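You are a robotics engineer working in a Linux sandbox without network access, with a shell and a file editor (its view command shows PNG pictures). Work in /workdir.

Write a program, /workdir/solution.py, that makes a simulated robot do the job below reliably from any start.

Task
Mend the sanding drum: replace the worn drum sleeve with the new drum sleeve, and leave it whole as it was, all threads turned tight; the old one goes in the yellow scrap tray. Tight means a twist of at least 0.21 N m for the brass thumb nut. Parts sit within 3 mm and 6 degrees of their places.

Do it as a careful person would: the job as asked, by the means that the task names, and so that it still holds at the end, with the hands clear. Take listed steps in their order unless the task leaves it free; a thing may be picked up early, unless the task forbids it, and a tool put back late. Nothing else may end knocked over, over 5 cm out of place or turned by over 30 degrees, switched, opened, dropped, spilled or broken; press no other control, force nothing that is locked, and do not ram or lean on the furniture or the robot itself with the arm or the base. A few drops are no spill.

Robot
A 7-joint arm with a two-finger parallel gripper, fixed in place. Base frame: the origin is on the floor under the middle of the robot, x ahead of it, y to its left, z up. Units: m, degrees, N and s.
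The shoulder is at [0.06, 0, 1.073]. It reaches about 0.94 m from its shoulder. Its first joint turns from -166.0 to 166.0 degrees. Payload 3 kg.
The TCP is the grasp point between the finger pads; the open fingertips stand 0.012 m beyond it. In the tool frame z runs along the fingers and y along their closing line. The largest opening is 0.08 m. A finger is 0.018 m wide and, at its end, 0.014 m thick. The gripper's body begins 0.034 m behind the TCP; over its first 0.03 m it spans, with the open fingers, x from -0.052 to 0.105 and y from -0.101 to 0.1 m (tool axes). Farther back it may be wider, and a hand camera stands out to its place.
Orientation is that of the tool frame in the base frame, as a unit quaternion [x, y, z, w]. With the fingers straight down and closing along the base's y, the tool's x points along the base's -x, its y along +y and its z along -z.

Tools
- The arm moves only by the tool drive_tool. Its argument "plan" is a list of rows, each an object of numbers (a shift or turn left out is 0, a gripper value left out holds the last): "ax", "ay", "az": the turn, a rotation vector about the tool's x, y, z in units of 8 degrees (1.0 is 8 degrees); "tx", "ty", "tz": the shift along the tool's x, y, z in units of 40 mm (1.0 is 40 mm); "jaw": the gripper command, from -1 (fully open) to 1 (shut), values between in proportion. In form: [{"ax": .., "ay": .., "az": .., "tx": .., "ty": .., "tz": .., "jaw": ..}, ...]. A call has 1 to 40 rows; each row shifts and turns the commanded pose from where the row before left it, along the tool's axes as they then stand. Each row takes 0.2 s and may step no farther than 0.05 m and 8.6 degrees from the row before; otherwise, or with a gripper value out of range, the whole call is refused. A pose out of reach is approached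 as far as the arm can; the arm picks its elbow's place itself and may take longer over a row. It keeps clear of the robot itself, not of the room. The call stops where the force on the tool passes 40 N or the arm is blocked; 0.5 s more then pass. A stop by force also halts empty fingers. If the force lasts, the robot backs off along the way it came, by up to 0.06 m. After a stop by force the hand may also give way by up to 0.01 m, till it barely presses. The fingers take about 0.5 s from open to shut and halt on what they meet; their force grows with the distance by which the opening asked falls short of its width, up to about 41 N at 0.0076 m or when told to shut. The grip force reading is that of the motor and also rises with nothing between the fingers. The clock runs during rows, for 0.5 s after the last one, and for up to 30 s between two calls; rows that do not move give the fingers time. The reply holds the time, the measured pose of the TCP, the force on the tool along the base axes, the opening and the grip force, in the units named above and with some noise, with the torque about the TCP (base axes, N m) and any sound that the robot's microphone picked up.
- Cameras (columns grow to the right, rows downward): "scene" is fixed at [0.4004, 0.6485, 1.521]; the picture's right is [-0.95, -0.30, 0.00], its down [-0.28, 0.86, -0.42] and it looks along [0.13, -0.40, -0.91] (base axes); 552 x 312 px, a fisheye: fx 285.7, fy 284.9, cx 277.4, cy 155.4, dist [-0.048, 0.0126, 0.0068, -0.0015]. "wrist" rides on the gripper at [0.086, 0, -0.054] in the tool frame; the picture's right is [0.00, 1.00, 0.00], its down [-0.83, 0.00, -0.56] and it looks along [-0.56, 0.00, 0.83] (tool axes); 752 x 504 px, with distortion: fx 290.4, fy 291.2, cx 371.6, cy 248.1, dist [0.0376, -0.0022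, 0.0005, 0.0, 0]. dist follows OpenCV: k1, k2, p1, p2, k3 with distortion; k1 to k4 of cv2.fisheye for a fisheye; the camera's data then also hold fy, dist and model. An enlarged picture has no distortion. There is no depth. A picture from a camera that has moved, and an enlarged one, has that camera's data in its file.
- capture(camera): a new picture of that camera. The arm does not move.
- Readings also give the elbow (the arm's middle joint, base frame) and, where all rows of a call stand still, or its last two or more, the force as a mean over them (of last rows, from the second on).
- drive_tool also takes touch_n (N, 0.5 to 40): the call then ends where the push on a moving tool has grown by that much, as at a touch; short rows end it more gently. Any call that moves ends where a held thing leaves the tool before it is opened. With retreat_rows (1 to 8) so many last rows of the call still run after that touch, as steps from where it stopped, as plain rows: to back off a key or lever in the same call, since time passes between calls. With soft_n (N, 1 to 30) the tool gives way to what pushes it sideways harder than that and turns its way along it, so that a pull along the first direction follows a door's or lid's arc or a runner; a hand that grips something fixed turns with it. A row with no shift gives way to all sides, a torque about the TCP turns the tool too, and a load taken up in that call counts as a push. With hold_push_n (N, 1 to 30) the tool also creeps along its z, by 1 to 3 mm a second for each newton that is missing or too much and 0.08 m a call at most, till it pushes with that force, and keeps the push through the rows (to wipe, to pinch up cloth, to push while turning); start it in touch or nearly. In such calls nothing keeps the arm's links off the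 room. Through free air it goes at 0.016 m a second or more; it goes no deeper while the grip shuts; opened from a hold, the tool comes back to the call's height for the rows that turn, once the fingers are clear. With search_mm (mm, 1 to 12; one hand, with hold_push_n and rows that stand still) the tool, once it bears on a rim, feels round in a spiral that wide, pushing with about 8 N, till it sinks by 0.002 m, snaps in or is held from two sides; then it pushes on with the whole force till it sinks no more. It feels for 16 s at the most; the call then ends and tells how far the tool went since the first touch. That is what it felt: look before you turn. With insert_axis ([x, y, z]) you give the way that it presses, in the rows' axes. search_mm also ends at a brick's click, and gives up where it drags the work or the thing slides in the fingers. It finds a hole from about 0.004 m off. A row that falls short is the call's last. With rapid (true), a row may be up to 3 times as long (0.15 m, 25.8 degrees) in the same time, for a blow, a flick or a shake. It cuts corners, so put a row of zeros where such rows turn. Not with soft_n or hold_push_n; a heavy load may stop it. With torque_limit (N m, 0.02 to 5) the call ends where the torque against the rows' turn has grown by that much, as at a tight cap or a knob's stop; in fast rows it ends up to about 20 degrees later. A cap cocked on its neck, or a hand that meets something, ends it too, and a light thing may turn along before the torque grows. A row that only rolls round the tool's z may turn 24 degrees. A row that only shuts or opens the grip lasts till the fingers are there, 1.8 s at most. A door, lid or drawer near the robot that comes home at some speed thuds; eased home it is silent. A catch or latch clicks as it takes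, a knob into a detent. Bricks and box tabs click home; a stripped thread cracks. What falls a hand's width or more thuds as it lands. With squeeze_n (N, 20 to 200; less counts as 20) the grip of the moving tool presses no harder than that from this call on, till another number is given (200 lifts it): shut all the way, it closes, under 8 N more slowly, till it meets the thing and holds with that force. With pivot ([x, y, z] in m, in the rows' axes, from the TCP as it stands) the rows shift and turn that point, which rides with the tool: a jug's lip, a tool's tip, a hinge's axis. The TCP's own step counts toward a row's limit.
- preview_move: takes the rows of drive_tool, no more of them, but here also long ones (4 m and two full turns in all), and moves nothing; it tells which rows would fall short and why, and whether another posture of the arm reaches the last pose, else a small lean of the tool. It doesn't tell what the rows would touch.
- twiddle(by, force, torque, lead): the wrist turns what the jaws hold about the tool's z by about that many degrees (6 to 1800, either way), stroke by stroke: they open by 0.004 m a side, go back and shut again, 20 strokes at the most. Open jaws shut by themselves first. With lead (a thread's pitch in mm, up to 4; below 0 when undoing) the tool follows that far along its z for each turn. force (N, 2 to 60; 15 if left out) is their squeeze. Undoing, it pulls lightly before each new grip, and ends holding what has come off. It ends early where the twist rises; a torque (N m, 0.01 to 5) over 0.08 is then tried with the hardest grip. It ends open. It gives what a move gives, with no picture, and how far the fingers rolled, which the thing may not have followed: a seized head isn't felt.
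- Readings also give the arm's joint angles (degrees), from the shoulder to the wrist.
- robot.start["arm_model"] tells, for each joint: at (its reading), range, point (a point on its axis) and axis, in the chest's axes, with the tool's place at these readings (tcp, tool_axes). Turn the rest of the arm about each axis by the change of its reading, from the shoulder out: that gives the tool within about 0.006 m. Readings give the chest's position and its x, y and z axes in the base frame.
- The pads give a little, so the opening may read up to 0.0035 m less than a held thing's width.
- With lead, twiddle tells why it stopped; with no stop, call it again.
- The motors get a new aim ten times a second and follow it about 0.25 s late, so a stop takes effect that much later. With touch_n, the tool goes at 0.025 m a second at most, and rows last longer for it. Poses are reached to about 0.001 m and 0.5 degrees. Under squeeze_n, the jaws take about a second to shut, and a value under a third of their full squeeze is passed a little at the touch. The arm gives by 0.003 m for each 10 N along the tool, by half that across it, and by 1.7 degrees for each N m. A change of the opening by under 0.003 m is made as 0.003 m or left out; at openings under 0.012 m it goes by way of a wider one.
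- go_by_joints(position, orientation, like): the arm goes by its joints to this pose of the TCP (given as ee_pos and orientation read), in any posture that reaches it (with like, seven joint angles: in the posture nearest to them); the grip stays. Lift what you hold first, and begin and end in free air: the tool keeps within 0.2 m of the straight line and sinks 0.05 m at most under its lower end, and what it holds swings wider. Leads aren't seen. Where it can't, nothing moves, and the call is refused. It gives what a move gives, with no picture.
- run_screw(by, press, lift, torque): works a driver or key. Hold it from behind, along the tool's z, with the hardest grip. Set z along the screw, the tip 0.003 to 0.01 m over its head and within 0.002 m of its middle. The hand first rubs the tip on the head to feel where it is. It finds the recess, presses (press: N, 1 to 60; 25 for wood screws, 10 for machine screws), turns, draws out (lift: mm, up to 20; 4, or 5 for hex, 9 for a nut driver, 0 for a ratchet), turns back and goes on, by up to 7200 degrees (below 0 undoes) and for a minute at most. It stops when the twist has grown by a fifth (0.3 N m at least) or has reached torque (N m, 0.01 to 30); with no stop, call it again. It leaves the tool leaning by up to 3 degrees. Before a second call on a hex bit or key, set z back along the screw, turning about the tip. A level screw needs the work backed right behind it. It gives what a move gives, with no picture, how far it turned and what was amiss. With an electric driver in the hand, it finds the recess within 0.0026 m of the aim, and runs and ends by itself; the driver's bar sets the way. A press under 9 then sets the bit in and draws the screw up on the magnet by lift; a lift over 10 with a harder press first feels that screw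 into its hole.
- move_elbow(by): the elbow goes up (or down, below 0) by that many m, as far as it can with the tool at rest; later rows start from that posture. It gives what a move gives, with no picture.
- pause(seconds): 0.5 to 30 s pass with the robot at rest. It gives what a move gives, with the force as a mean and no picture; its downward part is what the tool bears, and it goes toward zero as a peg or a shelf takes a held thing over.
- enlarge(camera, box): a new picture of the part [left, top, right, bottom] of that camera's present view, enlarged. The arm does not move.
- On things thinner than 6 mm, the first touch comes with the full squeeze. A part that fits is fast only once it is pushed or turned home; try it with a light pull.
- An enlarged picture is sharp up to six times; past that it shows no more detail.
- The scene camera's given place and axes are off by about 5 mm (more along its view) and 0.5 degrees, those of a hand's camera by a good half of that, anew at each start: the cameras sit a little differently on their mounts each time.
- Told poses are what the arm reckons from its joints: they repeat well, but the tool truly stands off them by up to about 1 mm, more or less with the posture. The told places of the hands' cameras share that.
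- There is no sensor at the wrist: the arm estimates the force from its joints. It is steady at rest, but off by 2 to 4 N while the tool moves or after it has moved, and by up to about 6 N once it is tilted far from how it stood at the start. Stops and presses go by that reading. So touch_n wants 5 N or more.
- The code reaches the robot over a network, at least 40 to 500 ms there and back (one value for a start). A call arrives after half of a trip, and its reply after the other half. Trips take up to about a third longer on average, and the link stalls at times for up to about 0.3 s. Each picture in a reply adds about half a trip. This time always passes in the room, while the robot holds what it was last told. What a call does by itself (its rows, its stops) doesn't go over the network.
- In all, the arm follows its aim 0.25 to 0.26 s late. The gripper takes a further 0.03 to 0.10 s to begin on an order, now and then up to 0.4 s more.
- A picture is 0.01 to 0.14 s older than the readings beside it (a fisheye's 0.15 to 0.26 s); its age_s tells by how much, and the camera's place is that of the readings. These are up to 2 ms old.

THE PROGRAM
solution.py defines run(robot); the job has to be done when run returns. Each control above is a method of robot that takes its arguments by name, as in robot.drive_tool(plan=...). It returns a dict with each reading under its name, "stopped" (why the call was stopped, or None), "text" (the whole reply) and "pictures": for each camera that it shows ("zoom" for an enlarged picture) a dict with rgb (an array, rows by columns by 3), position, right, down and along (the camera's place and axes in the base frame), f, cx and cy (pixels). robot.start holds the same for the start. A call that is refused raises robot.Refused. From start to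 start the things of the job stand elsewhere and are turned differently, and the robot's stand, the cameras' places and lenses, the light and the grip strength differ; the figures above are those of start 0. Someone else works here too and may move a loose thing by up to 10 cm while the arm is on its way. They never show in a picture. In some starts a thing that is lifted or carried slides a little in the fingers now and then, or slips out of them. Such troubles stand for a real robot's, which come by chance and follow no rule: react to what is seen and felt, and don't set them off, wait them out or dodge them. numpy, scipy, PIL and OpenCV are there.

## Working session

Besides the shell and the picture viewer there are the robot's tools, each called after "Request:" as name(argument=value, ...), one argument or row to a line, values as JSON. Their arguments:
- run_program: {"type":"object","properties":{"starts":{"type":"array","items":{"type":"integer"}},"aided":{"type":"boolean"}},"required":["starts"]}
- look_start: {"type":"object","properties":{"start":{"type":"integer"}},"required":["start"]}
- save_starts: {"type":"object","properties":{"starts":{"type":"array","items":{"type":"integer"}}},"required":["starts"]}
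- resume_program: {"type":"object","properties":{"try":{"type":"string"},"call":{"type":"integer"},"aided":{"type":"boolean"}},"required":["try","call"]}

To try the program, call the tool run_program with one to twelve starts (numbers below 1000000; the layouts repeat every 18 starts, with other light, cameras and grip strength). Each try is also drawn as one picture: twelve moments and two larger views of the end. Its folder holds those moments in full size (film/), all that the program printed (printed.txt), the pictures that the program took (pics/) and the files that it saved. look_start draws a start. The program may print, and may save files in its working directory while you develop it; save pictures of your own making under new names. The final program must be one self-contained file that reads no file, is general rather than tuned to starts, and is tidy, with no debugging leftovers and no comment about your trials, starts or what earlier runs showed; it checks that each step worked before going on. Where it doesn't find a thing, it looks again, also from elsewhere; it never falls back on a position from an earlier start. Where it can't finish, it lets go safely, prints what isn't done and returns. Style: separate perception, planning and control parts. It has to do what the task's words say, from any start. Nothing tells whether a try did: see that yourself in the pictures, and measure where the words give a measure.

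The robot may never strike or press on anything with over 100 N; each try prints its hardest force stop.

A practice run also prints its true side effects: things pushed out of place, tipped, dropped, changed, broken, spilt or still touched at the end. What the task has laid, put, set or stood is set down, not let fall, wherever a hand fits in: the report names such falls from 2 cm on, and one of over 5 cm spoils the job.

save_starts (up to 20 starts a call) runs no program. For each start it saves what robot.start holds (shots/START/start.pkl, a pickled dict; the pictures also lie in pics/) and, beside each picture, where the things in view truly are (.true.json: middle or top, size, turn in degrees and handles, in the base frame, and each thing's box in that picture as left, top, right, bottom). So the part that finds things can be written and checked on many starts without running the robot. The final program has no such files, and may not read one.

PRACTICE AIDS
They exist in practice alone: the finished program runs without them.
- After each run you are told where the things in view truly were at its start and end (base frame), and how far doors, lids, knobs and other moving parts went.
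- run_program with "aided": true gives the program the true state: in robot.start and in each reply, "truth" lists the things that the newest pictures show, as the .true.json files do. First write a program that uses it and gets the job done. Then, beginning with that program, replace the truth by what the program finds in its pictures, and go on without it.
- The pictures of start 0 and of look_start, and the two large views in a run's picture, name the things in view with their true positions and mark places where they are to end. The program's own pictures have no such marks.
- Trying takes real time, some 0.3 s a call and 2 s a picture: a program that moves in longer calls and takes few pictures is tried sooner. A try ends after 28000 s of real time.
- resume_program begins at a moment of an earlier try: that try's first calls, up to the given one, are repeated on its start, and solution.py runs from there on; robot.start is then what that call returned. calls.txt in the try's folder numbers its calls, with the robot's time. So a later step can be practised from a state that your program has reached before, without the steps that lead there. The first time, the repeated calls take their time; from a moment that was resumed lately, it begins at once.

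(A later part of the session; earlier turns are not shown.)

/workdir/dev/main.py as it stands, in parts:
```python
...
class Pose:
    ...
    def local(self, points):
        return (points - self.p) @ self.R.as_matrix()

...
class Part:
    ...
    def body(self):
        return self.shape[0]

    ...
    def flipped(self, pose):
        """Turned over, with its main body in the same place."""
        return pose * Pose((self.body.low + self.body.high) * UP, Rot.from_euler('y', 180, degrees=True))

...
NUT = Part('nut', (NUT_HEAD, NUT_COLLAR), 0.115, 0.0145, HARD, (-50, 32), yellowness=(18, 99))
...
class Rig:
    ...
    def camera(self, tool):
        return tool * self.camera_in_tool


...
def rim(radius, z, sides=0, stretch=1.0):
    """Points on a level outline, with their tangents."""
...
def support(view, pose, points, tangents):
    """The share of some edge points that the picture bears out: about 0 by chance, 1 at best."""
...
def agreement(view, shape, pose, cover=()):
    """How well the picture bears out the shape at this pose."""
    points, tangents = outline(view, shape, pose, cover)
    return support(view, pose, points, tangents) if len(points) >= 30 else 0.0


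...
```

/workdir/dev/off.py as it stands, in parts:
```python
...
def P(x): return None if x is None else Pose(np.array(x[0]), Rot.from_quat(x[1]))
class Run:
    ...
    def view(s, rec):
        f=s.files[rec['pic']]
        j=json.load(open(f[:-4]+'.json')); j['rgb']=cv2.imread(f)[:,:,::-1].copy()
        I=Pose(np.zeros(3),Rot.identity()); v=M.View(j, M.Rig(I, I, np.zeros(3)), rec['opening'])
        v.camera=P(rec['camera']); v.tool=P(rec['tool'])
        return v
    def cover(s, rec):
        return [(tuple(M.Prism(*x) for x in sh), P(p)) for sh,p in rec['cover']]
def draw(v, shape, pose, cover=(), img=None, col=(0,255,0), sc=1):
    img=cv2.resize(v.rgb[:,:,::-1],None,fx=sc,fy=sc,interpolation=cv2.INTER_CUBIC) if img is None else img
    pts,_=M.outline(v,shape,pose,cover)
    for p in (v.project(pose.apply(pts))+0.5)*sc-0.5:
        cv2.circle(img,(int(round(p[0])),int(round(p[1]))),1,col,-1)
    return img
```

```bash
cd /workdir && grep -n "wrong way up" runs/031_start7/log.txt | head -3; n=$(grep -n "DROP nut" runs/031_start7/log.txt | tail -1 | cut -d: -f1); sed -n "$n,$((n+260))p" runs/031_start7/log.txt | grep -v "preview\|> choose\|> approach\|> rise\|< see" | cut -c1-190
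```

```text
746:[ 292   491.8] < set_down raised Trouble: the nut is the wrong way up
747:[ 292   491.8] < park raised Trouble: the nut is the wrong way up
748:[ 292   491.8] < take raised Trouble: the nut is the wrong way up
[ 267   420.4] DROP nut at row 2 of 4
[ 268   422.0]   drive n=4  jaw=-0.30 -> [0.4979 0.5987 0.9289] yaw 53.7 lean 0.3 F[0.3 -0.3 0.6] Tz 0.21 w 0.0515 g 0 j3 14 j7 6  ['heard: thud']
[ 268   422.0] < line_up raised Trouble: the part has slipped out of the fingers
[ 268   422.0] < lower_on raised Trouble: the part has slipped out of the fingers
[ 268   422.0] < fit_nut raised Trouble: the part has slipped out of the fingers
[ 268   422.0] > let_go 
[ 269   423.2]   drive n=2   -> [0.4979 0.5986 0.9290] yaw 53.7 lean 0.3 F[0.4 -0.4 0.6] Tz 0.21 w 0.0515 g 0 j3 14 j7 6  
[ 269   423.2] > fit_nut 
[ 269   423.2] > search nut
[ 270   425.0]   drive n=5   -> [0.4506 0.5343 0.9974] yaw 53.9 lean -0.2 F[1.3 0.2 0.9] Tz 0.19 w 0.0515 g 0 j3 16 j7 5  
[ 271   425.0]   capture pic#59 
[ 271   425.0] > see_base 
[ 271   425.0]     fit BASE [0.4941 0.5943 0.7572] yaw 45.1 tilt 0.0 q 0.77 err_mm [-3.9 -3.7 0.7] true yaw -45.0 tilt 0 (0.1s)
[ 271   425.0]     fit NUT [0.3042 0.5320 0.7402] yaw 12.5 tilt 2.3 q 0.76 err_mm [0.4 -0.3 0.2] true yaw -121.0 tilt 180 (0.0s)
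[ 271   425.0]     fit NUT [0.1694 0.9410 0.7402] yaw -7.0 tilt 13.5 q 0.48 err_mm [-136.1 410.1 -0.0] true yaw -121.0 tilt 180 (0.0s)
[ 271   425.0]     fit NUT None q 0.00 (0.0s)
[ 271   425.0]     fit NUT None q 0.00 (0.0s)
[ 271   425.0]     fit NUT None q 0.00 (0.0s)
[ 271   425.0]     fit NUT None q 0.00 (0.0s)
[ 271   425.0]     fit NUT None q 0.00 (0.0s)
[ 271   425.0]     fit NUT None q 0.00 (0.0s)
[ 271   425.0]     fit NUT None q 0.00 (0.0s)
[ 271   425.0]     fit NUT None q 0.00 (0.0s)
[ 271   425.0]     fit NUT None q 0.00 (0.0s)
[ 271   425.0]     fit NUT None q 0.00 (0.1s)
[ 271   425.0] > confirm nut 
[ 272   428.5]   drive n=6   -> [0.3042 0.5327 0.9370] yaw 30.3 lean 0.1 F[0.7 -0.4 1.4] Tz 0.13 w 0.0515 g 0 j3 17 j7 40  
[ 273   428.5]   enlarge pic#60 [268, 99, 483, 243]
[ 274   432.0]   drive n=12   -> [0.3044 0.5324 0.9366] yaw -259.7 lean -0.2 F[0.6 2.0 1.3] Tz 0.17 w 0.0515 g 0 j3 27 j7 -27  
[ 275   432.0]   enlarge pic#61 [268, 100, 483, 244]
[ 275   432.0]     fit NUT [0.3026 0.5318 0.7377] yaw 14.2 tilt 7.3 q 0.77 err_mm [-0.5 0.4 -2.4] true yaw -121.0 tilt 180 (1.6s)
[ 275   432.0]     fit NUT [0.3035 0.5317 0.7372] yaw 14.1 tilt 7.0 q 0.73 err_mm [-0.7 0.6 -2.9] true yaw -121.0 tilt 180 (1.5s)
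[ 275   432.0]     fit NUT [0.3026 0.5318 0.7377] yaw 14.2 tilt 7.3 q 0.77 err_mm [-0.5 0.4 -2.4] true yaw -121.0 tilt 180 (1.6s)
[ 275   432.0]     fit NUT [0.3035 0.5317 0.7372] yaw 14.1 tilt 7.0 q 0.73 err_mm [-0.7 0.6 -2.9] true yaw -121.0 tilt 180 (1.6s)
[ 275   432.0] < confirm = False
[ 275   432.0]     fit NUT None q 0.00 (0.0s)
[ 275   432.0]     fit NUT None q 0.00 (0.1s)
[ 275   432.0]     fit NUT None q 0.00 (0.0s)
[ 275   432.0]     fit NUT None q 0.00 (0.1s)
[ 275   432.0]     fit NUT None q 0.00 (0.1s)
[ 275   432.0]     fit NUT None q 0.00 (0.1s)
[ 275   432.0]     fit NUT None q 0.00 (0.1s)
[ 275   432.0]     fit NUT [0.2637 0.7363 0.7731] yaw 46.5 tilt 67.1 q 0.53 err_mm [-35.1 209.5 28.2] true yaw -121.0 tilt 180 (0.1s)
[ 275   432.0]     fit NUT None q 0.00 (0.1s)
[ 275   432.0]     fit NUT None q 0.00 (0.0s)
[ 275   432.0]     fit NUT [0.2716 0.7283 0.7731] yaw 46.2 tilt 67.3 q 0.57 err_mm [-27.1 201.5 28.2] true yaw -121.0 tilt 180 (0.0s)
[ 275   432.0]     fit NUT [0.3132 0.6908 0.7731] yaw 52.5 tilt 78.7 q 0.55 err_mm [14.9 164.2 26.7] true yaw -121.0 tilt 180 (0.0s)
[ 275   432.0]     fit NUT None q 0.00 (0.0s)
[ 275   432.0]     fit NUT [0.3059 0.6986 0.7731] yaw 53.1 tilt 76.1 q 0.58 err_mm [6.9 172.6 27.1] true yaw -121.0 tilt 180 (0.0s)
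[ 275   432.0]     fit NUT None q 0.00 (0.0s)
[ 275   432.0]     fit NUT None q 0.00 (0.0s)
[ 275   432.0]     fit NUT None q 0.00 (0.0s)
[ 275   432.0]     fit NUT [0.3346 0.6656 0.7731] yaw 42.3 tilt 67.5 q 0.63 err_mm [35.8 138.7 28.2] true yaw -121.0 tilt 180 (0.1s)
[ 275   432.0]     fit NUT None q 0.00 (0.0s)
[ 275   432.0]     fit NUT None q 0.00 (0.0s)
[ 275   432.0]     fit NUT None q 0.00 (0.0s)
[ 275   432.0]     fit NUT None q 0.00 (0.0s)
[ 275   432.0]     fit NUT None q 0.00 (0.0s)
[ 275   432.0]     fit NUT None q 0.00 (0.0s)
[ 275   432.0]     fit NUT None q 0.00 (0.0s)
[ 275   432.0]     fit NUT None q 0.00 (0.0s)
[ 275   432.0]     fit NUT None q 0.00 (0.0s)
[ 275   432.0]     fit NUT None q 0.00 (0.0s)
[ 275   432.0]     fit NUT [0.2985 0.5362 0.7546] yaw -19.0 tilt 48.7 q 0.71 err_mm [-0.6 0.6 11.9] true yaw -121.0 tilt 180 (0.0s)
[ 275   432.0]     fit NUT [0.3768 0.6686 0.7716] yaw -224.8 tilt 50.7 q 0.55 err_mm [68.1 140.6 28.7] true yaw -121.0 tilt 180 (0.0s)
[ 275   432.0]     fit NUT [0.2778 0.7231 0.7716] yaw 43.6 tilt 67.4 q 0.58 err_mm [-21.0 196.2 26.7] true yaw -121.0 tilt 180 (0.0s)
[ 275   432.0]     fit NUT [0.2996 0.5378 0.7546] yaw -54.7 tilt 72.2 q 0.50 err_mm [-0.2 -0.6 9.1] true yaw -121.0 tilt 180 (0.0s)
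[ 275   432.0]     fit NUT [0.2629 0.7379 0.7716] yaw 45.8 tilt 67.1 q 0.57 err_mm [-35.9 211.1 26.8] true yaw -121.0 tilt 180 (0.0s)
[ 275   432.0]     fit NUT [0.3291 0.6718 0.7716] yaw 38.9 tilt 67.4 q 0.59 err_mm [30.4 145.0 26.7] true yaw -121.0 tilt 180 (0.0s)
[ 275   432.0]     fit NUT None q 0.00 (0.0s)
[ 275   432.0]     fit NUT None q 0.00 (0.0s)
[ 275   432.0]     fit NUT None q 0.00 (0.0s)
[ 275   432.0]     fit NUT [0.3084 0.6925 0.7716] yaw 46.0 tilt 66.8 q 0.58 err_mm [9.7 165.7 26.8] true yaw -121.0 tilt 180 (0.0s)
[ 275   432.0]     fit NUT None q 0.00 (0.0s)
[ 275   432.0]     fit NUT [0.2966 0.7086 0.7716] yaw 26.8 tilt 71.3 q 0.56 err_mm [-3.0 182.7 26.2] true yaw -121.0 tilt 180 (0.0s)
[ 275   432.0]     fit NUT None q 0.00 (0.0s)
[ 275   432.0]     fit NUT [0.3369 0.6630 0.7716] yaw 47.0 tilt 70.2 q 0.60 err_mm [38.2 136.4 26.3] true yaw -121.0 tilt 180 (0.0s)
[ 275   432.0]     fit NUT None q 0.00 (0.0s)
[ 275   432.0]     fit NUT [0.2162 0.8990 0.7546] yaw 38.4 tilt 58.7 q 0.50 err_mm [-81.7 370.3 10.8] true yaw -121.0 tilt 180 (0.1s)
[ 275   432.0]     fit NUT None q 0.00 (0.0s)
[ 275   432.0]     fit NUT [0.4182 0.7680 0.7716] yaw 22.8 tilt 61.5 q 0.45 err_mm [120.8 238.4 27.5] true yaw -121.0 tilt 180 (0.0s)
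[ 275   432.0]     fit NUT [0.3759 0.6680 0.7716] yaw -218.6 tilt 49.2 q 0.55 err_mm [67.4 140.1 28.9] true yaw -121.0 tilt 180 (0.0s)
[ 275   432.0]     fit NUT [0.3956 0.8110 0.7716] yaw 57.1 tilt 41.6 q 0.59 err_mm [94.5 283.5 29.6] true yaw -121.0 tilt 180 (0.0s)
[ 275   432.0]     fit NUT None q 0.00 (0.0s)
[ 275   432.0]     fit NUT None q 0.00 (0.0s)
[ 275   432.0]     fit NUT None q 0.00 (0.0s)
[ 275   432.0]     fit NUT None q 0.00 (0.0s)
[ 275   432.0]     fit NUT None q 0.00 (0.0s)
[ 275   432.0]     fit NUT None q 0.00 (0.0s)
[ 275   432.0]     fit NUT None q 0.00 (0.0s)
[ 275   432.0]     fit NUT [0.2596 0.7350 0.7716] yaw 24.8 tilt 56.2 q 0.46 err_mm [-38.1 205.0 28.1] true yaw -121.0 tilt 180 (0.0s)
[ 275   432.0]     fit NUT None q 0.00 (0.0s)
[ 275   432.0]     fit NUT [0.3406 0.6858 0.7716] yaw 66.6 tilt 71.6 q 0.54 err_mm [41.8 159.4 26.2] true yaw -121.0 tilt 180 (0.1s)
[ 275   432.0]     fit NUT None q 0.00 (0.0s)
[ 275   432.0]     fit NUT None q 0.00 (0.0s)
[ 275   432.0] > confirm nut 
[ 276   460.5]   drive n=12   -> [0.3039 0.5325 0.9370] yaw 30.1 lean -0.3 F[-0.8 0.3 0.9] Tz 0.18 w 0.0515 g 0 j3 18 j7 40  
[ 277   460.5]   enlarge pic#62 [269, 105, 484, 249]
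[ 278   464.0]   drive n=12   -> [0.3040 0.5320 0.9368] yaw -260.0 lean -0.4 F[0.8 0.1 0.8] Tz 0.06 w 0.0515 g 0 j3 27 j7 -27  
[ 279   464.0]   enlarge pic#63 [269, 107, 484, 251]
[ 279   464.0]     fit NUT None q 0.00 (1.2s)
[ 279   464.0]     fit NUT [0.3042 0.5330 0.7539] yaw -68.1 tilt 177.0 q 0.71 err_mm [0.2 1.4 -2.1] true yaw -121.0 tilt 180 (1.1s)
[ 279   464.0]     fit NUT [0.3032 0.5324 0.7569] yaw -76.0 tilt 179.8 q 0.96 err_mm [-0.8 0.5 0.9] true yaw -121.0 tilt 180 (0.2s)
[ 279   464.0] < confirm = True
[ 279   464.0] > take nut
[ 279   464.0] > pick nut 0
[ 280   467.6]   drive n=1  jaw=-0.20 -> [0.3040 0.5320 0.9368] yaw -259.4 lean -0.3 F[1.0 -0.2 0.6] Tz -0.12 w 0.0475 g 0 j3 28 j7 -27  
[ 282   471.0]   drive n=7   -> [0.3031 0.5332 0.9301] yaw 65.3 lean 29.8 F[0.3 -0.6 0.6] Tz 0.30 w 0.0475 g 0 j3 8 j7 17  
[ 283   477.3]   drive n=28 {'touch_n': 8}  -> [0.3031 0.5322 0.7901] yaw 65.4 lean 29.7 F[1.5 -0.9 0.2] Tz 0.33 w 0.0475 g 0 j3 -10 j7 20  
[ 283   477.3] > see nut
[ 284   477.3]   enlarge pic#64 [274, 179, 489, 323]
[ 284   477.3]     fit NUT [0.3035 0.5327 0.7562] yaw -76.3 tilt 179.7 q 0.94 err_mm [-0.5 0.7 0.2] true yaw -121.0 tilt 180 (0.2s)
[ 285   478.9]   drive n=1   -> [0.3030 0.5322 0.7902] yaw 65.4 lean 29.7 F[1.4 -0.8 0.4] Tz 0.33 w 0.0475 g 0 j3 -10 j7 20  
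[ 286   481.0]   drive n=7 {'touch_n': 6}  -> [0.3036 0.5326 0.7589] yaw 65.4 lean 29.7 F[0.5 -0.7 1.2] Tz 0.30 w 0.0475 g 0 j3 -10 j7 19  
[ 287   481.9]   drive n=1   -> [0.3036 0.5326 0.7555] yaw 65.4 lean 29.7 F[0.4 -0.6 1.4] Tz 0.40 w 0.0475 g 0 j3 -10 j7 19  
[ 288   483.4]   drive n=1 {'squeeze_n': 20} jaw=1.00 -> [0.3036 0.5327 0.7557] yaw 65.4 lean 29.7 F[0.3 -0.6 1.4] Tz 0.37 w 0.0324 g 19 j3 -10 j7 19  
[ 288   483.4] > lift nut 
[ 289   484.7]   drive n=3 {'touch_n': 8}  -> [0.3039 0.5321 0.7679] yaw 65.4 lean 29.7 F[1.1 0.0 -0.2] Tz 0.14 w 0.0324 g 18 j3 -10 j7 19  
[ 289   484.7] > park 
[ 290   484.7] > set_down  147.2 1
[ 291   491.8]   drive n=29   -> [0.3435 0.4527 0.7833] yaw -213.0 lean -50.2 F[1.0 1.5 -0.4] Tz -0.05 w 0.0324 g 19 j3 18 j7 -27  
[ 292   491.8]   enlarge pic#65 [276, 282, 491, 426]
[ 292   491.8]     fit NUT [0.3438 0.4520 0.7845] yaw -26.8 tilt 97.6 q 0.82 err_mm [-0.5 -0.3 1.4] true yaw -67.0 tilt 100 (1.9s)
[ 292   491.8] < set_down raised Trouble: the nut is the wrong way up
[ 292   491.8] < park raised Trouble: the nut is the wrong way up
[ 292   491.8] < take raised Trouble: the nut is the wrong way up
[ 292   491.8] < fit_nut raised Trouble: the nut is the wrong way up
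[ 292   491.8] > let_go 
[ 292   491.8] > put_away 0
[ 292   491.8] > park 
[ 293   491.8] > set_down  56.53 0
[ 294   501.1]   drive n=29   -> [0.3716 0.4708 0.7838] yaw 56.5 lean 32.0 F[1.5 0.3 -0.2] Tz 0.32 w 0.0324 g 18 j3 -13 j7 18  
[ 295   502.0]   drive n=1   -> [0.3715 0.4705 0.7769] yaw 56.5 lean 31.8 F[1.6 1.1 -1.1] Tz 0.11 w 0.0324 g 18 j3 -13 j7 18  
[ 296   505.6]   drive n=17 {'touch_n': 5}  -> [0.3715 0.4706 0.7553] yaw 56.5 lean 31.8 F[1.4 0.4 0.8] Tz 0.15 w 0.0324 g 18 j3 -13 j7 18 STOP row 14: the force on the tool changed by as mu
[ 297   506.8]   drive n=6 {'touch_n': 5}  -> [0.3714 0.4706 0.7553] yaw 56.5 lean 31.8 F[1.3 0.7 0.7] Tz 0.15 w 0.0324 g 18 j3 -13 j7 18 STOP row 3: the force on the tool changed by as much
[ 298   507.9]   drive n=1  jaw=-0.20 -> [0.3714 0.4706 0.7553] yaw 56.5 lean 31.8 F[1.6 1.0 0.2] Tz 0.16 w 0.0475 g 0 j3 -13 j7 18  
[ 299   509.2]   drive n=3   -> [0.3705 0.4702 0.7906] yaw 56.5 lean 31.8 F[0.6 0.4 -0.3] Tz 0.13 w 0.0475 g 0 j3 -12 j7 17  
[ 299   509.2] > see nut
[ 300   509.2]   enlarge pic#66 [273, 181, 488, 325]
[ 300   509.2]     fit NUT [0.3711 0.4707 0.7371] yaw -85.4 tilt 0.1 q 0.71 err_mm [-0.9 0.7 -2.9] true yaw -131.0 tilt 180 (1.3s)
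[ 301   514.4]   drive n=14   -> [0.3704 0.4704 0.9290] yaw 56.6 lean 0.3 F[1.0 0.6 0.2] Tz 0.13 w 0.0475 g 0 j3 19 j7 5  
[ 301   514.4] > fit_nut 
[ 301   514.4] > take nut
[ 301   514.4] > pick nut 0
[ 303   517.5]   drive n=5   -> [0.3708 0.4706 0.9301] yaw 56.3 lean 29.9 F[0.6 -0.6 0.4] Tz 0.03 w 0.0475 g 0 j3 6 j7 20  
[ 304   523.8]   drive n=28 {'touch_n': 8}  -> [0.3711 0.4704 0.7901] yaw 56.3 lean 29.8 F[0.6 0.4 -0.2] Tz 0.31 w 0.0475 g 0 j3 -14 j7 22  
[ 304   523.8] > see nut
[ 305   523.8]   enlarge pic#67 [275, 178, 490, 322]
[ 305   523.8]     fit NUT [0.3714 0.4709 0.7560] yaw -85.7 tilt 179.6 q 0.96 err_mm [-0.6 0.9 -0.0] true yaw -131.0 tilt 180 (0.3s)
[ 306   525.2]   drive n=1   -> [0.3712 0.4703 0.7902] yaw 56.3 lean 29.9 F[0.6 0.4 -0.2] Tz 0.32 w 0.0475 g 0 j3 -14 j7 22  
[ 307   527.3]   drive n=7 {'touch_n': 6}  -> [0.3715 0.4696 0.7592] yaw 56.3 lean 29.9 F[0.1 0.4 0.9] Tz 0.08 w 0.0475 g 0 j3 -14 j7 21  
[ 308   528.2]   drive n=1   -> [0.3715 0.4696 0.7565] yaw 56.3 lean 29.9 F[-0.1 0.1 1.2] Tz 0.27 w 0.0475 g 0 j3 -14 j7 21  
[ 309   529.1]   drive n=1   -> [0.3711 0.4706 0.7553] yaw 56.3 lean 29.9 F[0.2 -0.5 1.4] Tz 0.19 w 0.0475 g 0 j3 -14 j7 21  
[ 310   530.1]   drive n=1   -> [0.3714 0.4707 0.7567] yaw 56.3 lean 29.9 F[0.3 -0.1 1.0] Tz 0.25 w 0.0475 g 0 j3 -14 j7 21  
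[ 311   531.6]   drive n=1 {'squeeze_n': 20} jaw=1.00 -> [0.3716 0.4707 0.7566] yaw 56.5 lean 30.1 F[-0.3 -0.3 0.2] Tz 0.14 w 0.0324 g 18 j3 -14 j7 21  
[ 311   531.6] > lift nut 
[ 312   532.9]   drive n=3 {'touch_n': 8}  -> [0.3714 0.4704 0.7683] yaw 56.7 lean 30.1 F[0.3 -0.1 -1.2] Tz 0.10 w 0.0324 g 18 j3 -13 j7 21  
[ 312   532.9] > park 
[ 313   532.9] > set_down  147.2 1
[ 314   539.9]   drive n=29   -> [0.3431 0.4540 0.7841] yaw -212.8 lean -49.7 F[1.3 0.2 1.1] Tz 0.13 w 0.0324 g 18 j3 26 j7 -26  
[ 315   539.9]   enlarge pic#68 [277, 278, 491, 422]
[ 315   539.9]     fit NUT [0.3443 0.4523 0.7845] yaw -26.2 tilt 97.5 q 0.88 err_mm [-0.0 0.0 1.5] true yaw -70.0 tilt 100 (1.6s)
[ 315   539.9] < set_down raised Trouble: the nut is the wrong way up
[ 315   539.9] < park raised Trouble: the nut is the wrong way up
[ 315   539.9] < take raised Trouble: the nut is the wrong way up
[ 315   539.9] < fit_nut raised Trouble: the nut is the wrong way up
[ 315   539.9] > let_go 
[ 315   539.9] > put_away 0
[ 315   539.9] > park 
[ 316   539.9] > set_down  56.53 0
[ 317   549.0]   drive n=29   -> [0.3722 0.4699 0.7861] yaw 56.4 lean 32.1 F[1.2 -0.6 0.1] Tz 0.26 w 0.0324 g 18 j3 -22 j7 31  
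[ 318   549.9]   drive n=1   -> [0.3714 0.4708 0.7795] yaw 56.4 lean 32.0 F[2.1 0.7 -0.2] Tz 0.12 w 0.0324 g 18 j3 -22 j7 31  
[ 319   553.5]   drive n=17 {'touch_n': 5}  -> [0.3717 0.4704 0.7562] yaw 56.4 lean 32.0 F[2.9 0.1 2.4] Tz 0.27 w 0.0324 g 18 j3 -22 j7 31 STOP row 15: the force on the tool changed by as mu
[ 320   554.8]   drive n=6 {'touch_n': 5}  -> [0.3707 0.4705 0.7560] yaw 56.4 lean 32.0 F[3.0 0.5 1.2] Tz 0.32 w 0.0324 g 18 j3 -22 j7 31 STOP row 3: the force on the tool changed by as much
[ 321   556.1]   drive n=6 {'touch_n': 5}  -> [0.3708 0.4705 0.7560] yaw 56.4 lean 32.0 F[3.2 0.5 1.5] Tz 0.24 w 0.0324 g 18 j3 -22 j7 31 STOP row 3: the force on the tool changed by as much
[ 322   557.2]   drive n=1  jaw=-0.20 -> [0.3707 0.4705 0.7560] yaw 56.4 lean 32.0 F[3.0 0.3 1.6] Tz 0.26 w 0.0482 g 0 j3 -22 j7 31  
[ 323   558.5]   drive n=3   -> [0.3702 0.4705 0.7907] yaw 56.4 lean 32.0 F[1.4 -0.8 -0.8] Tz 0.33 w 0.0482 g 0 j3 -22 j7 30  
[ 323   558.5] > see nut
[ 324   558.5]   enlarge pic#69 [273, 181, 488, 325]
[ 324   558.5]     fit NUT [0.3705 0.4709 0.7369] yaw -86.5 tilt 0.1 q 0.68 err_mm [-1.5 -0.1 -3.1] true yaw -132.0 tilt 180 (1.3s)
[ 325   563.7]   drive n=14   -> [0.3709 0.4697 0.9297] yaw 56.6 lean -0.0 F[0.5 0.3 -0.2] Tz 0.12 w 0.0482 g 0 j3 33 j7 9  
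[ 325   563.7] > fit_nut 
[ 325   563.7] > take nut
[ 325   563.7] > pick nut 0
[ 327   566.8]   drive n=5   -> [0.3708 0.4712 0.9289] yaw 56.3 lean 29.9 F[0.6 -0.1 0.4] Tz 0.20 w 0.0482 g 0 j3 15 j7 29  
[ 328   573.1]   drive n=28 {'touch_n': 8}  -> [0.3702 0.4709 0.7893] yaw 56.5 lean 30.0 F[1.2 -0.6 1.6] Tz 0.24 w 0.0482 g 0 j3 -23 j7 36  
[ 328   573.1] > see nut
[ 329   573.1]   enlarge pic#70 [273, 179, 488, 323]
[ 329   573.1]     fit NUT [0.3708 0.4711 0.7560] yaw -86.7 tilt 179.7 q 0.97 err_mm [-1.2 0.1 0.0] true yaw -132.0 tilt 180 (0.2s)
[ 330   574.6]   drive n=1   -> [0.3701 0.4710 0.7895] yaw 56.5 lean 30.0 F[1.2 -0.6 1.7] Tz 0.25 w 0.0482 g 0 j3 -23 j7 36  
[ 331   576.7]   drive n=7 {'touch_n': 6}  -> [0.3696 0.4706 0.7585] yaw 56.5 lean 30.0 F[1.1 -0.4 0.5] Tz 0.16 w 0.0482 g 0 j3 -23 j7 36  
[ 332   577.7]   drive n=1   -> [0.3707 0.4709 0.7557] yaw 56.5 lean 30.0 F[1.1 -0.6 0.2] Tz 0.22 w 0.0482 g 0 j3 -23 j7 36  
[ 333   579.6]   drive n=1 {'squeeze_n': 20} jaw=1.00 -> [0.3700 0.4708 0.7559] yaw 56.5 lean 30.0 F[1.0 -0.6 0.2] Tz 0.30 w 0.0320 g 20 j3 -23 j7 35  
[ 333   579.6] > lift nut 
[ 334   580.8]   drive n=3 {'touch_n': 8}  -> [0.3699 0.4717 0.7679] yaw 56.5 lean 30.0 F[1.7 -0.9 -1.6] Tz 0.18 w 0.0320 g 19 j3 -24 j7 37  
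[ 334   580.8] > park 
[ 335   580.8] > set_down  155.2 1
[ 336   588.0]   drive n=29   -> [0.2989 0.5372 0.7845] yaw -204.8 lean -49.7 F[0.4 1.0 0.8] Tz -0.02 w 0.0320 g 19 j3 32 j7 -30  
[ 337   588.0]   enlarge pic#71 [274, 282, 489, 426]
[ 337   588.0]     fit NUT [0.2995 0.5362 0.7846] yaw -18.3 tilt 98.0 q 0.86 err_mm [-0.3 -0.1 1.5] true yaw -69.0 tilt 100 (1.6s)
[ 337   588.0] < set_down raised Trouble: the nut is the wrong way up
[ 337   588.0] < park raised Trouble: the nut is the wrong way up
[ 337   588.0] < take raised Trouble: the nut is the wrong way up
[ 337   588.0] < fit_nut raised Trouble: the nut is the wrong way up
[ 337   588.0] > let_go 
[ 337   588.0] > put_away 0
[ 337   588.0] > park 
[ 338   588.0] > set_down  56.53 0
[ 339   596.9]   drive n=28   -> [0.3706 0.4705 0.7839] yaw 56.6 lean 32.0 F[1.5 -0.2 0.0] Tz 0.15 w 0.0320 g 19 j3 -34 j7 49  
[ 340   597.8]   drive n=1   -> [0.3709 0.4706 0.7772] yaw 56.6 lean 32.0 F[1.0 0.1 0.7] Tz 0.24 w 0.0320 g 19 j3 -34 j7 48  
[ 341   601.3]   drive n=17 {'touch_n': 5}  -> [0.3707 0.4702 0.7556] yaw 56.6 lean 32.0 F[0.4 -0.4 1.6] Tz 0.24 w 0.0320 g 19 j3 -33 j7 47 STOP row 14: the force on the tool changed by as m
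[ 342   602.6]   drive n=6 {'touch_n': 5}  -> [0.3707 0.4701 0.7555] yaw 56.6 lean 32.0 F[0.7 -0.2 1.0] Tz 0.12 w 0.0320 g 19 j3 -33 j7 47 STOP row 3: the force on the tool changed by as muc
[ 343   603.7]   drive n=1  jaw=-0.20 -> [0.3707 0.4709 0.7556] yaw 56.6 lean 32.0 F[0.6 -0.3 1.1] Tz 0.18 w 0.0482 g 0 j3 -33 j7 47  
[ 344   605.0]   drive n=3   -> [0.3706 0.4706 0.7905] yaw 56.5 lean 32.0 F[-0.3 -1.5 -0.1] Tz 0.18 w 0.0482 g 0 j3 -33 j7 47  
[ 344   605.0] > see nut
[ 345   605.0]   enlarge pic#72 [274, 181, 489, 325]
[ 345   605.0]     fit NUT [0.3713 0.4710 0.7369] yaw -58.1 tilt 0.1 q 0.69 err_mm [-0.7 -0.0 -3.1] true yaw -133.0 tilt 180 (1.0s)
[ 346   609.9]   drive n=14   -> [0.3692 0.4708 0.9296] yaw 56.5 lean -0.1 F[0.5 0.9 -0.2] Tz 0.06 w 0.0482 g 0 j3 40 j7 11  
[ 346   609.9] > fit_nut 
[ 346   609.9] > take nut
[ 346   609.9] > pick nut 0
[ 348   612.9]   drive n=5   -> [0.3715 0.4705 0.9296] yaw 57.1 lean 30.1 F[1.2 0.1 -0.3] Tz 0.34 w 0.0482 g 0 j3 18 j7 36  
[ 349   619.1]   drive n=28 {'touch_n': 8}  -> [0.3718 0.4702 0.7897] yaw 56.9 lean 29.9 F[0.2 0.5 0.9] Tz 0.08 w 0.0482 g 0 j3 -36 j7 57  
[ 349   619.1] > see nut
[ 350   619.1]   enlarge pic#73 [277, 179, 492, 323]
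[ 350   619.1]     fit NUT [0.3714 0.4713 0.7557] yaw -58.1 tilt 179.6 q 0.93 err_mm [-0.6 0.3 -0.3] true yaw -133.0 tilt 180 (0.2s)
[ 351   620.5]   drive n=1   -> [0.3719 0.4702 0.7898] yaw 56.9 lean 29.9 F[0.3 0.4 0.8] Tz 0.07 w 0.0482 g 0 j3 -37 j7 57  
[ 352   622.7]   drive n=7 {'touch_n': 6}  -> [0.3724 0.4707 0.7588] yaw 56.9 lean 29.9 F[0.8 0.7 1.1] Tz 0.22 w 0.0482 g 0 j3 -34 j7 52  
[ 353   623.6]   drive n=1   -> [0.3724 0.4704 0.7557] yaw 56.9 lean 29.9 F[0.6 0.6 1.4] Tz 0.38 w 0.0482 g 0 j3 -34 j7 52  
[ 354   624.5]   drive n=1   -> [0.3711 0.4712 0.7560] yaw 56.4 lean 30.2 F[0.6 1.2 1.3] Tz 0.13 w 0.0482 g 0 j3 -34 j7 52  
[ 355   626.0]   drive n=1 {'squeeze_n': 20} jaw=1.00 -> [0.3716 0.4712 0.7559] yaw 56.4 lean 30.2 F[0.2 1.6 1.0] Tz 0.23 w 0.0320 g 20 j3 -34 j7 52  
```

```bash
cd /workdir && n=$(grep -n "passed its limit" runs/031_start11/log.txt | head -1 | cut -d: -f1); sed -n "$((n-60)),$((n+20))p" runs/031_start11/log.txt | cut -c1-190
```

```text
[ 115   154.8] > see_base 
[ 115   154.8]     fit BASE [0.4635 0.5601 0.7579] yaw 44.4 tilt 0.0 q 0.81 err_mm [0.5 -1.9 1.4] true yaw -45.0 tilt 0 (0.1s)
[ 115   154.8] < see_base = True
[ 115   154.8]     fit NUT [0.1793 0.8879 0.7409] yaw 34.3 tilt 29.7 q 0.48 err_mm [-246.8 511.9 -7.2] true yaw 88.0 tilt 90 (0.1s)
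[ 115   154.8]     fit NUT None q 0.00 (0.1s)
[ 115   154.8]     fit NUT None q 0.00 (0.0s)
[ 115   154.8]     fit NUT [0.4203 0.3800 0.7409] yaw -5.7 tilt 22.0 q 0.51 err_mm [-2.8 -0.3 -6.7] true yaw 88.0 tilt 90 (0.1s)
[ 115   154.8]     fit NUT None q 0.00 (0.0s)
[ 115   154.8]     fit NUT None q 0.00 (0.0s)
[ 115   154.8]     fit NUT None q 0.00 (0.0s)
[ 115   154.8]     fit NUT None q 0.00 (0.0s)
[ 115   154.8]     fit NUT None q 0.00 (0.0s)
[ 115   154.8]     fit NUT None q 0.00 (0.0s)
[ 115   154.8]     fit NUT None q 0.00 (0.0s)
[ 115   154.8]     fit NUT None q 0.00 (0.0s)
[ 115   154.8]     fit NUT None q 0.00 (0.0s)
[ 115   154.8]     fit NUT [0.4148 0.3802 0.7568] yaw -2.9 tilt 87.5 q 0.67 err_mm [-3.3 -0.2 2.2] true yaw 88.0 tilt 90 (0.0s)
[ 115   154.8]     fit NUT None q 0.00 (0.0s)
[ 115   154.8]     fit NUT [0.4337 0.3788 0.7568] yaw -183.3 tilt 91.3 q 0.80 err_mm [-0.3 -0.8 1.7] true yaw 88.0 tilt 90 (0.0s)
[ 115   154.8]     fit NUT None q 0.00 (0.0s)
[ 115   154.8]     fit NUT None q 0.00 (0.0s)
[ 115   154.8]     fit NUT [0.2246 0.7121 0.7738] yaw 17.9 tilt 74.9 q 0.45 err_mm [-194.3 335.1 20.9] true yaw 88.0 tilt 90 (0.0s)
[ 115   154.8]     fit NUT [0.4010 0.6908 0.7738] yaw -200.6 tilt 73.8 q 0.50 err_mm [-32.2 313.5 21.1] true yaw 88.0 tilt 90 (0.0s)
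[ 115   154.8]     fit NUT None q 0.00 (0.0s)
[ 115   154.8]     fit NUT None q 0.00 (0.0s)
[ 115   154.8]     fit NUT None q 0.00 (0.0s)
[ 115   154.8]     fit NUT None q 0.00 (0.0s)
[ 115   154.8]     fit NUT None q 0.00 (0.0s)
[ 115   154.8]     fit NUT None q 0.00 (0.1s)
[ 115   154.8]     fit NUT [0.2306 0.7011 0.7738] yaw 46.5 tilt 66.7 q 0.46 err_mm [-189.2 325.1 22.0] true yaw 88.0 tilt 90 (0.0s)
[ 115   154.8]     fit NUT [0.2322 0.6997 0.7738] yaw 41.0 tilt 63.9 q 0.53 err_mm [-187.7 323.5 22.3] true yaw 88.0 tilt 90 (0.0s)
[ 115   154.8]     fit NUT None q 0.00 (0.0s)
[ 115   154.8]     fit NUT None q 0.00 (0.0s)
[ 115   154.8]     fit NUT None q 0.00 (0.0s)
[ 115   154.8]     fit NUT None q 0.00 (0.0s)
[ 115   154.8]     fit NUT None q 0.00 (0.0s)
[ 115   154.8]     fit NUT None q 0.00 (0.0s)
[ 115   154.8]     fit NUT None q 0.00 (0.0s)
[ 115   154.8] > confirm nut 
[ 116   165.5]   drive n=8   -> [0.4260 0.3792 0.9361] yaw 11.1 lean -0.1 F[-1.3 0.5 -0.3] Tz 0.25 w 0.0524 g 0 j3 -6 j7 33  
[ 117   165.5]   enlarge pic#26 [263, 104, 478, 248]
[ 118   168.6]   drive n=12   -> [0.4257 0.3794 0.9361] yaw 81.1 lean 0.5 F[-1.3 0.9 -0.2] Tz 0.18 w 0.0524 g 0 j3 0 j7 -36  
[ 119   168.6]   enlarge pic#27 [263, 100, 477, 244]
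[ 119   168.6]     fit NUT [0.4344 0.3798 0.7564] yaw -182.6 tilt 90.4 q 0.91 err_mm [0.4 0.1 1.3] true yaw 88.0 tilt 90 (0.2s)
[ 119   168.6]     fit NUT [0.4342 0.3795 0.7566] yaw -182.8 tilt 90.5 q 0.84 err_mm [0.2 -0.1 1.5] true yaw 88.0 tilt 90 (1.2s)
[ 119   168.6] < confirm = True
[ 119   168.6] > put_aside nut
[ 119   168.6] > pick nut 0
[ 119   168.6] > approach nut 0
[ 120   171.1]   drive n=1  jaw=-0.20 -> [0.4256 0.3794 0.9360] yaw 81.1 lean 0.5 F[-1.4 0.9 -0.2] Tz 0.17 w 0.0482 g 0 j3 0 j7 -36  
[ 120   171.1] > choose_grip nut 0
[ 121   171.1]   preview every row is in reach
[ 122   174.9]   drive n=15   -> [0.4259 0.3799 0.9291] yaw -182.4 lean -44.8 F[-0.8 0.2 0.9] Tz -0.12 w 0.0482 g 0 j3 -5 j7 -54  
[ 123   180.7]   drive n=25 {'touch_n': 8}  -> [0.4259 0.3803 0.8049] yaw -182.7 lean -44.7 F[0.0 1.5 1.1] Tz 0.13 w 0.0482 g 0 j3 -7 j7 -32  
[ 123   180.7] > see nut
[ 124   180.7]   enlarge pic#28 [265, 284, 479, 428]
[ 124   180.7]     fit NUT [0.4343 0.3802 0.7564] yaw -182.3 tilt 90.0 q 0.89 err_mm [0.3 0.5 1.4] true yaw 88.0 tilt 90 (0.2s)
[ 124   180.7] < see = True
[ 125   181.7]   drive n=1   -> [0.4257 0.3816 0.8052] yaw -182.0 lean -44.7 F[-0.3 1.4 1.2] Tz 0.08 w 0.0482 g 0 j3 -7 j7 -32  
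[ 126   184.3]   drive n=10 {'touch_n': 6}  -> [0.4263 0.3812 0.7583] yaw -182.1 lean -44.7 F[-0.6 -0.7 2.3] Tz 0.18 w 0.0482 g 0 j3 -6 j7 -25  
[ 127   185.3]   drive n=1   -> [0.4252 0.3813 0.7558] yaw -182.1 lean -44.7 F[0.5 0.4 1.2] Tz 0.06 w 0.0482 g 0 j3 -6 j7 -24 STOP row 1: the force on the tool passed its limit at  
[ 127   185.3] < pick raised Trouble: the arm was stopped: stopped in row 1: the force on the tool passed its limit at 40 N (the readings are from after the stop); the commanded pose is now 
[ 127   185.3] < put_aside raised Trouble: the arm was stopped: stopped in row 1: the force on the tool passed its limit at 40 N (the readings are from after the stop); the commanded pose is
[ 127   185.3] < remove_nut raised Trouble: the arm was stopped: stopped in row 1: the force on the tool passed its limit at 40 N (the readings are from after the stop); the commanded pose i
[ 127   185.3] > let_go 
[ 127   185.3] > rise 
[ 128   189.5]   drive n=18   -> [0.4251 0.3810 0.9300] yaw -182.3 lean 0.1 F[-0.5 1.1 -0.1] Tz 0.16 w 0.0482 g 0 j3 3 j7 -131  
[ 128   189.5] > remove_nut 
[ 128   189.5] > put_aside nut
[ 128   189.5] > pick nut 0
[ 128   189.5] > approach nut 0
[ 128   189.5] > choose_grip nut 0
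[ 129   189.5]   preview every row is in reach
[ 130   195.4]   drive n=25   -> [0.4271 0.3811 0.9291] yaw -2.5 lean 15.2 F[-0.4 1.0 0.1] Tz -0.02 w 0.0482 g 0 j3 -10 j7 69  
[ 131   201.0]   drive n=25 {'touch_n': 8}  -> [0.4261 0.3811 0.8070] yaw -2.4 lean 15.1 F[-0.5 1.9 0.8] Tz 0.12 w 0.0482 g 0 j3 -17 j7 73  
[ 131   201.0] > see nut
[ 132   201.0]   enlarge pic#29 [262, 188, 476, 332]
[ 132   201.0]     fit NUT [0.4341 0.3803 0.7562] yaw -182.7 tilt 90.4 q 0.96 err_mm [0.1 0.7 1.2] true yaw 88.0 tilt 90 (0.2s)
[ 132   201.0] < see = True
[ 133   202.1]   drive n=1   -> [0.4261 0.3811 0.8068] yaw -2.4 lean 15.1 F[-0.3 1.2 1.3] Tz 0.15 w 0.0482 g 0 j3 -17 j7 73  
[ 134   204.7]   drive n=10 {'touch_n': 6}  -> [0.4260 0.3813 0.7603] yaw -2.4 lean 15.1 F[-0.6 0.6 1.5] Tz 0.28 w 0.0482 g 0 j3 -18 j7 75  
```

```bash
cd /workdir && cat > dev/x10.py <<'E'
from off import *
r=Run('runs/031_start7')
ims=[]
for pic in (65,68,71,66,69,60):
    rec=[rec for rec in r.fits if rec['pic']==(61 if pic==60 else pic) and rec['tag']=='NUT'][0]
    rec=dict(rec); rec['pic']=pic
    v=r.view(rec); cov=r.cover(rec); p=P(rec['result'])
    for way in (p, M.NUT.flipped(p)):
        mouth=M.rim(M.NUT.body.bore, M.NUT.height*(way.local(v.camera.p)[2]>0))
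        print(pic, round(way.tilt), 'eye z', way.local(v.camera.p).round(3), 'mouth',round(M.support(v,way,*mouth),2),'agr',round(M.agreement(v,M.NUT.shape,way,cov),2))
    ims.append(cv2.resize(draw(v,M.NUT.shape,p,cov),(564,378)))
rows=[np.hstack(ims[k:k+2]) for k in range(0,len(ims)-1,2)]
cv2.imwrite('work/m.png',np.vstack(rows))
E
python3 dev/x10.py; ls runs | grep start29; grep -n "passed its limit" -B6 runs/*_start29/log.txt | grep -v "raised" | cut -c1-200
```

```text
65 98 eye z [-0.08  -0.061  0.003] mouth 0.05 agr 0.82
65 82 eye z [ 0.08  -0.061  0.016] mouth 1.0 agr 0.5
68 97 eye z [-0.078 -0.064  0.003] mouth 0.0 agr 0.88
68 83 eye z [ 0.078 -0.064  0.016] mouth 1.0 agr 0.68
71 98 eye z [-0.079 -0.064  0.003] mouth 0.04 agr 0.86
71 82 eye z [ 0.079 -0.064  0.016] mouth 1.0 agr 0.55
66 0 eye z [ 0.082 -0.061  0.05 ] mouth 0.25 agr 0.71
66 180 eye z [-0.082 -0.061 -0.031] mouth 1.0 agr 0.98
69 0 eye z [ 0.083 -0.059  0.05 ] mouth 0.17 agr 0.68
69 180 eye z [-0.083 -0.059 -0.031] mouth 1.0 agr 0.98
60 7 eye z [-0.111 -0.036  0.237] mouth 0.79 agr 0.77
60 173 eye z [ 0.111 -0.036 -0.218] mouth 0.12 agr 0.44
024_start29
025_start29
```

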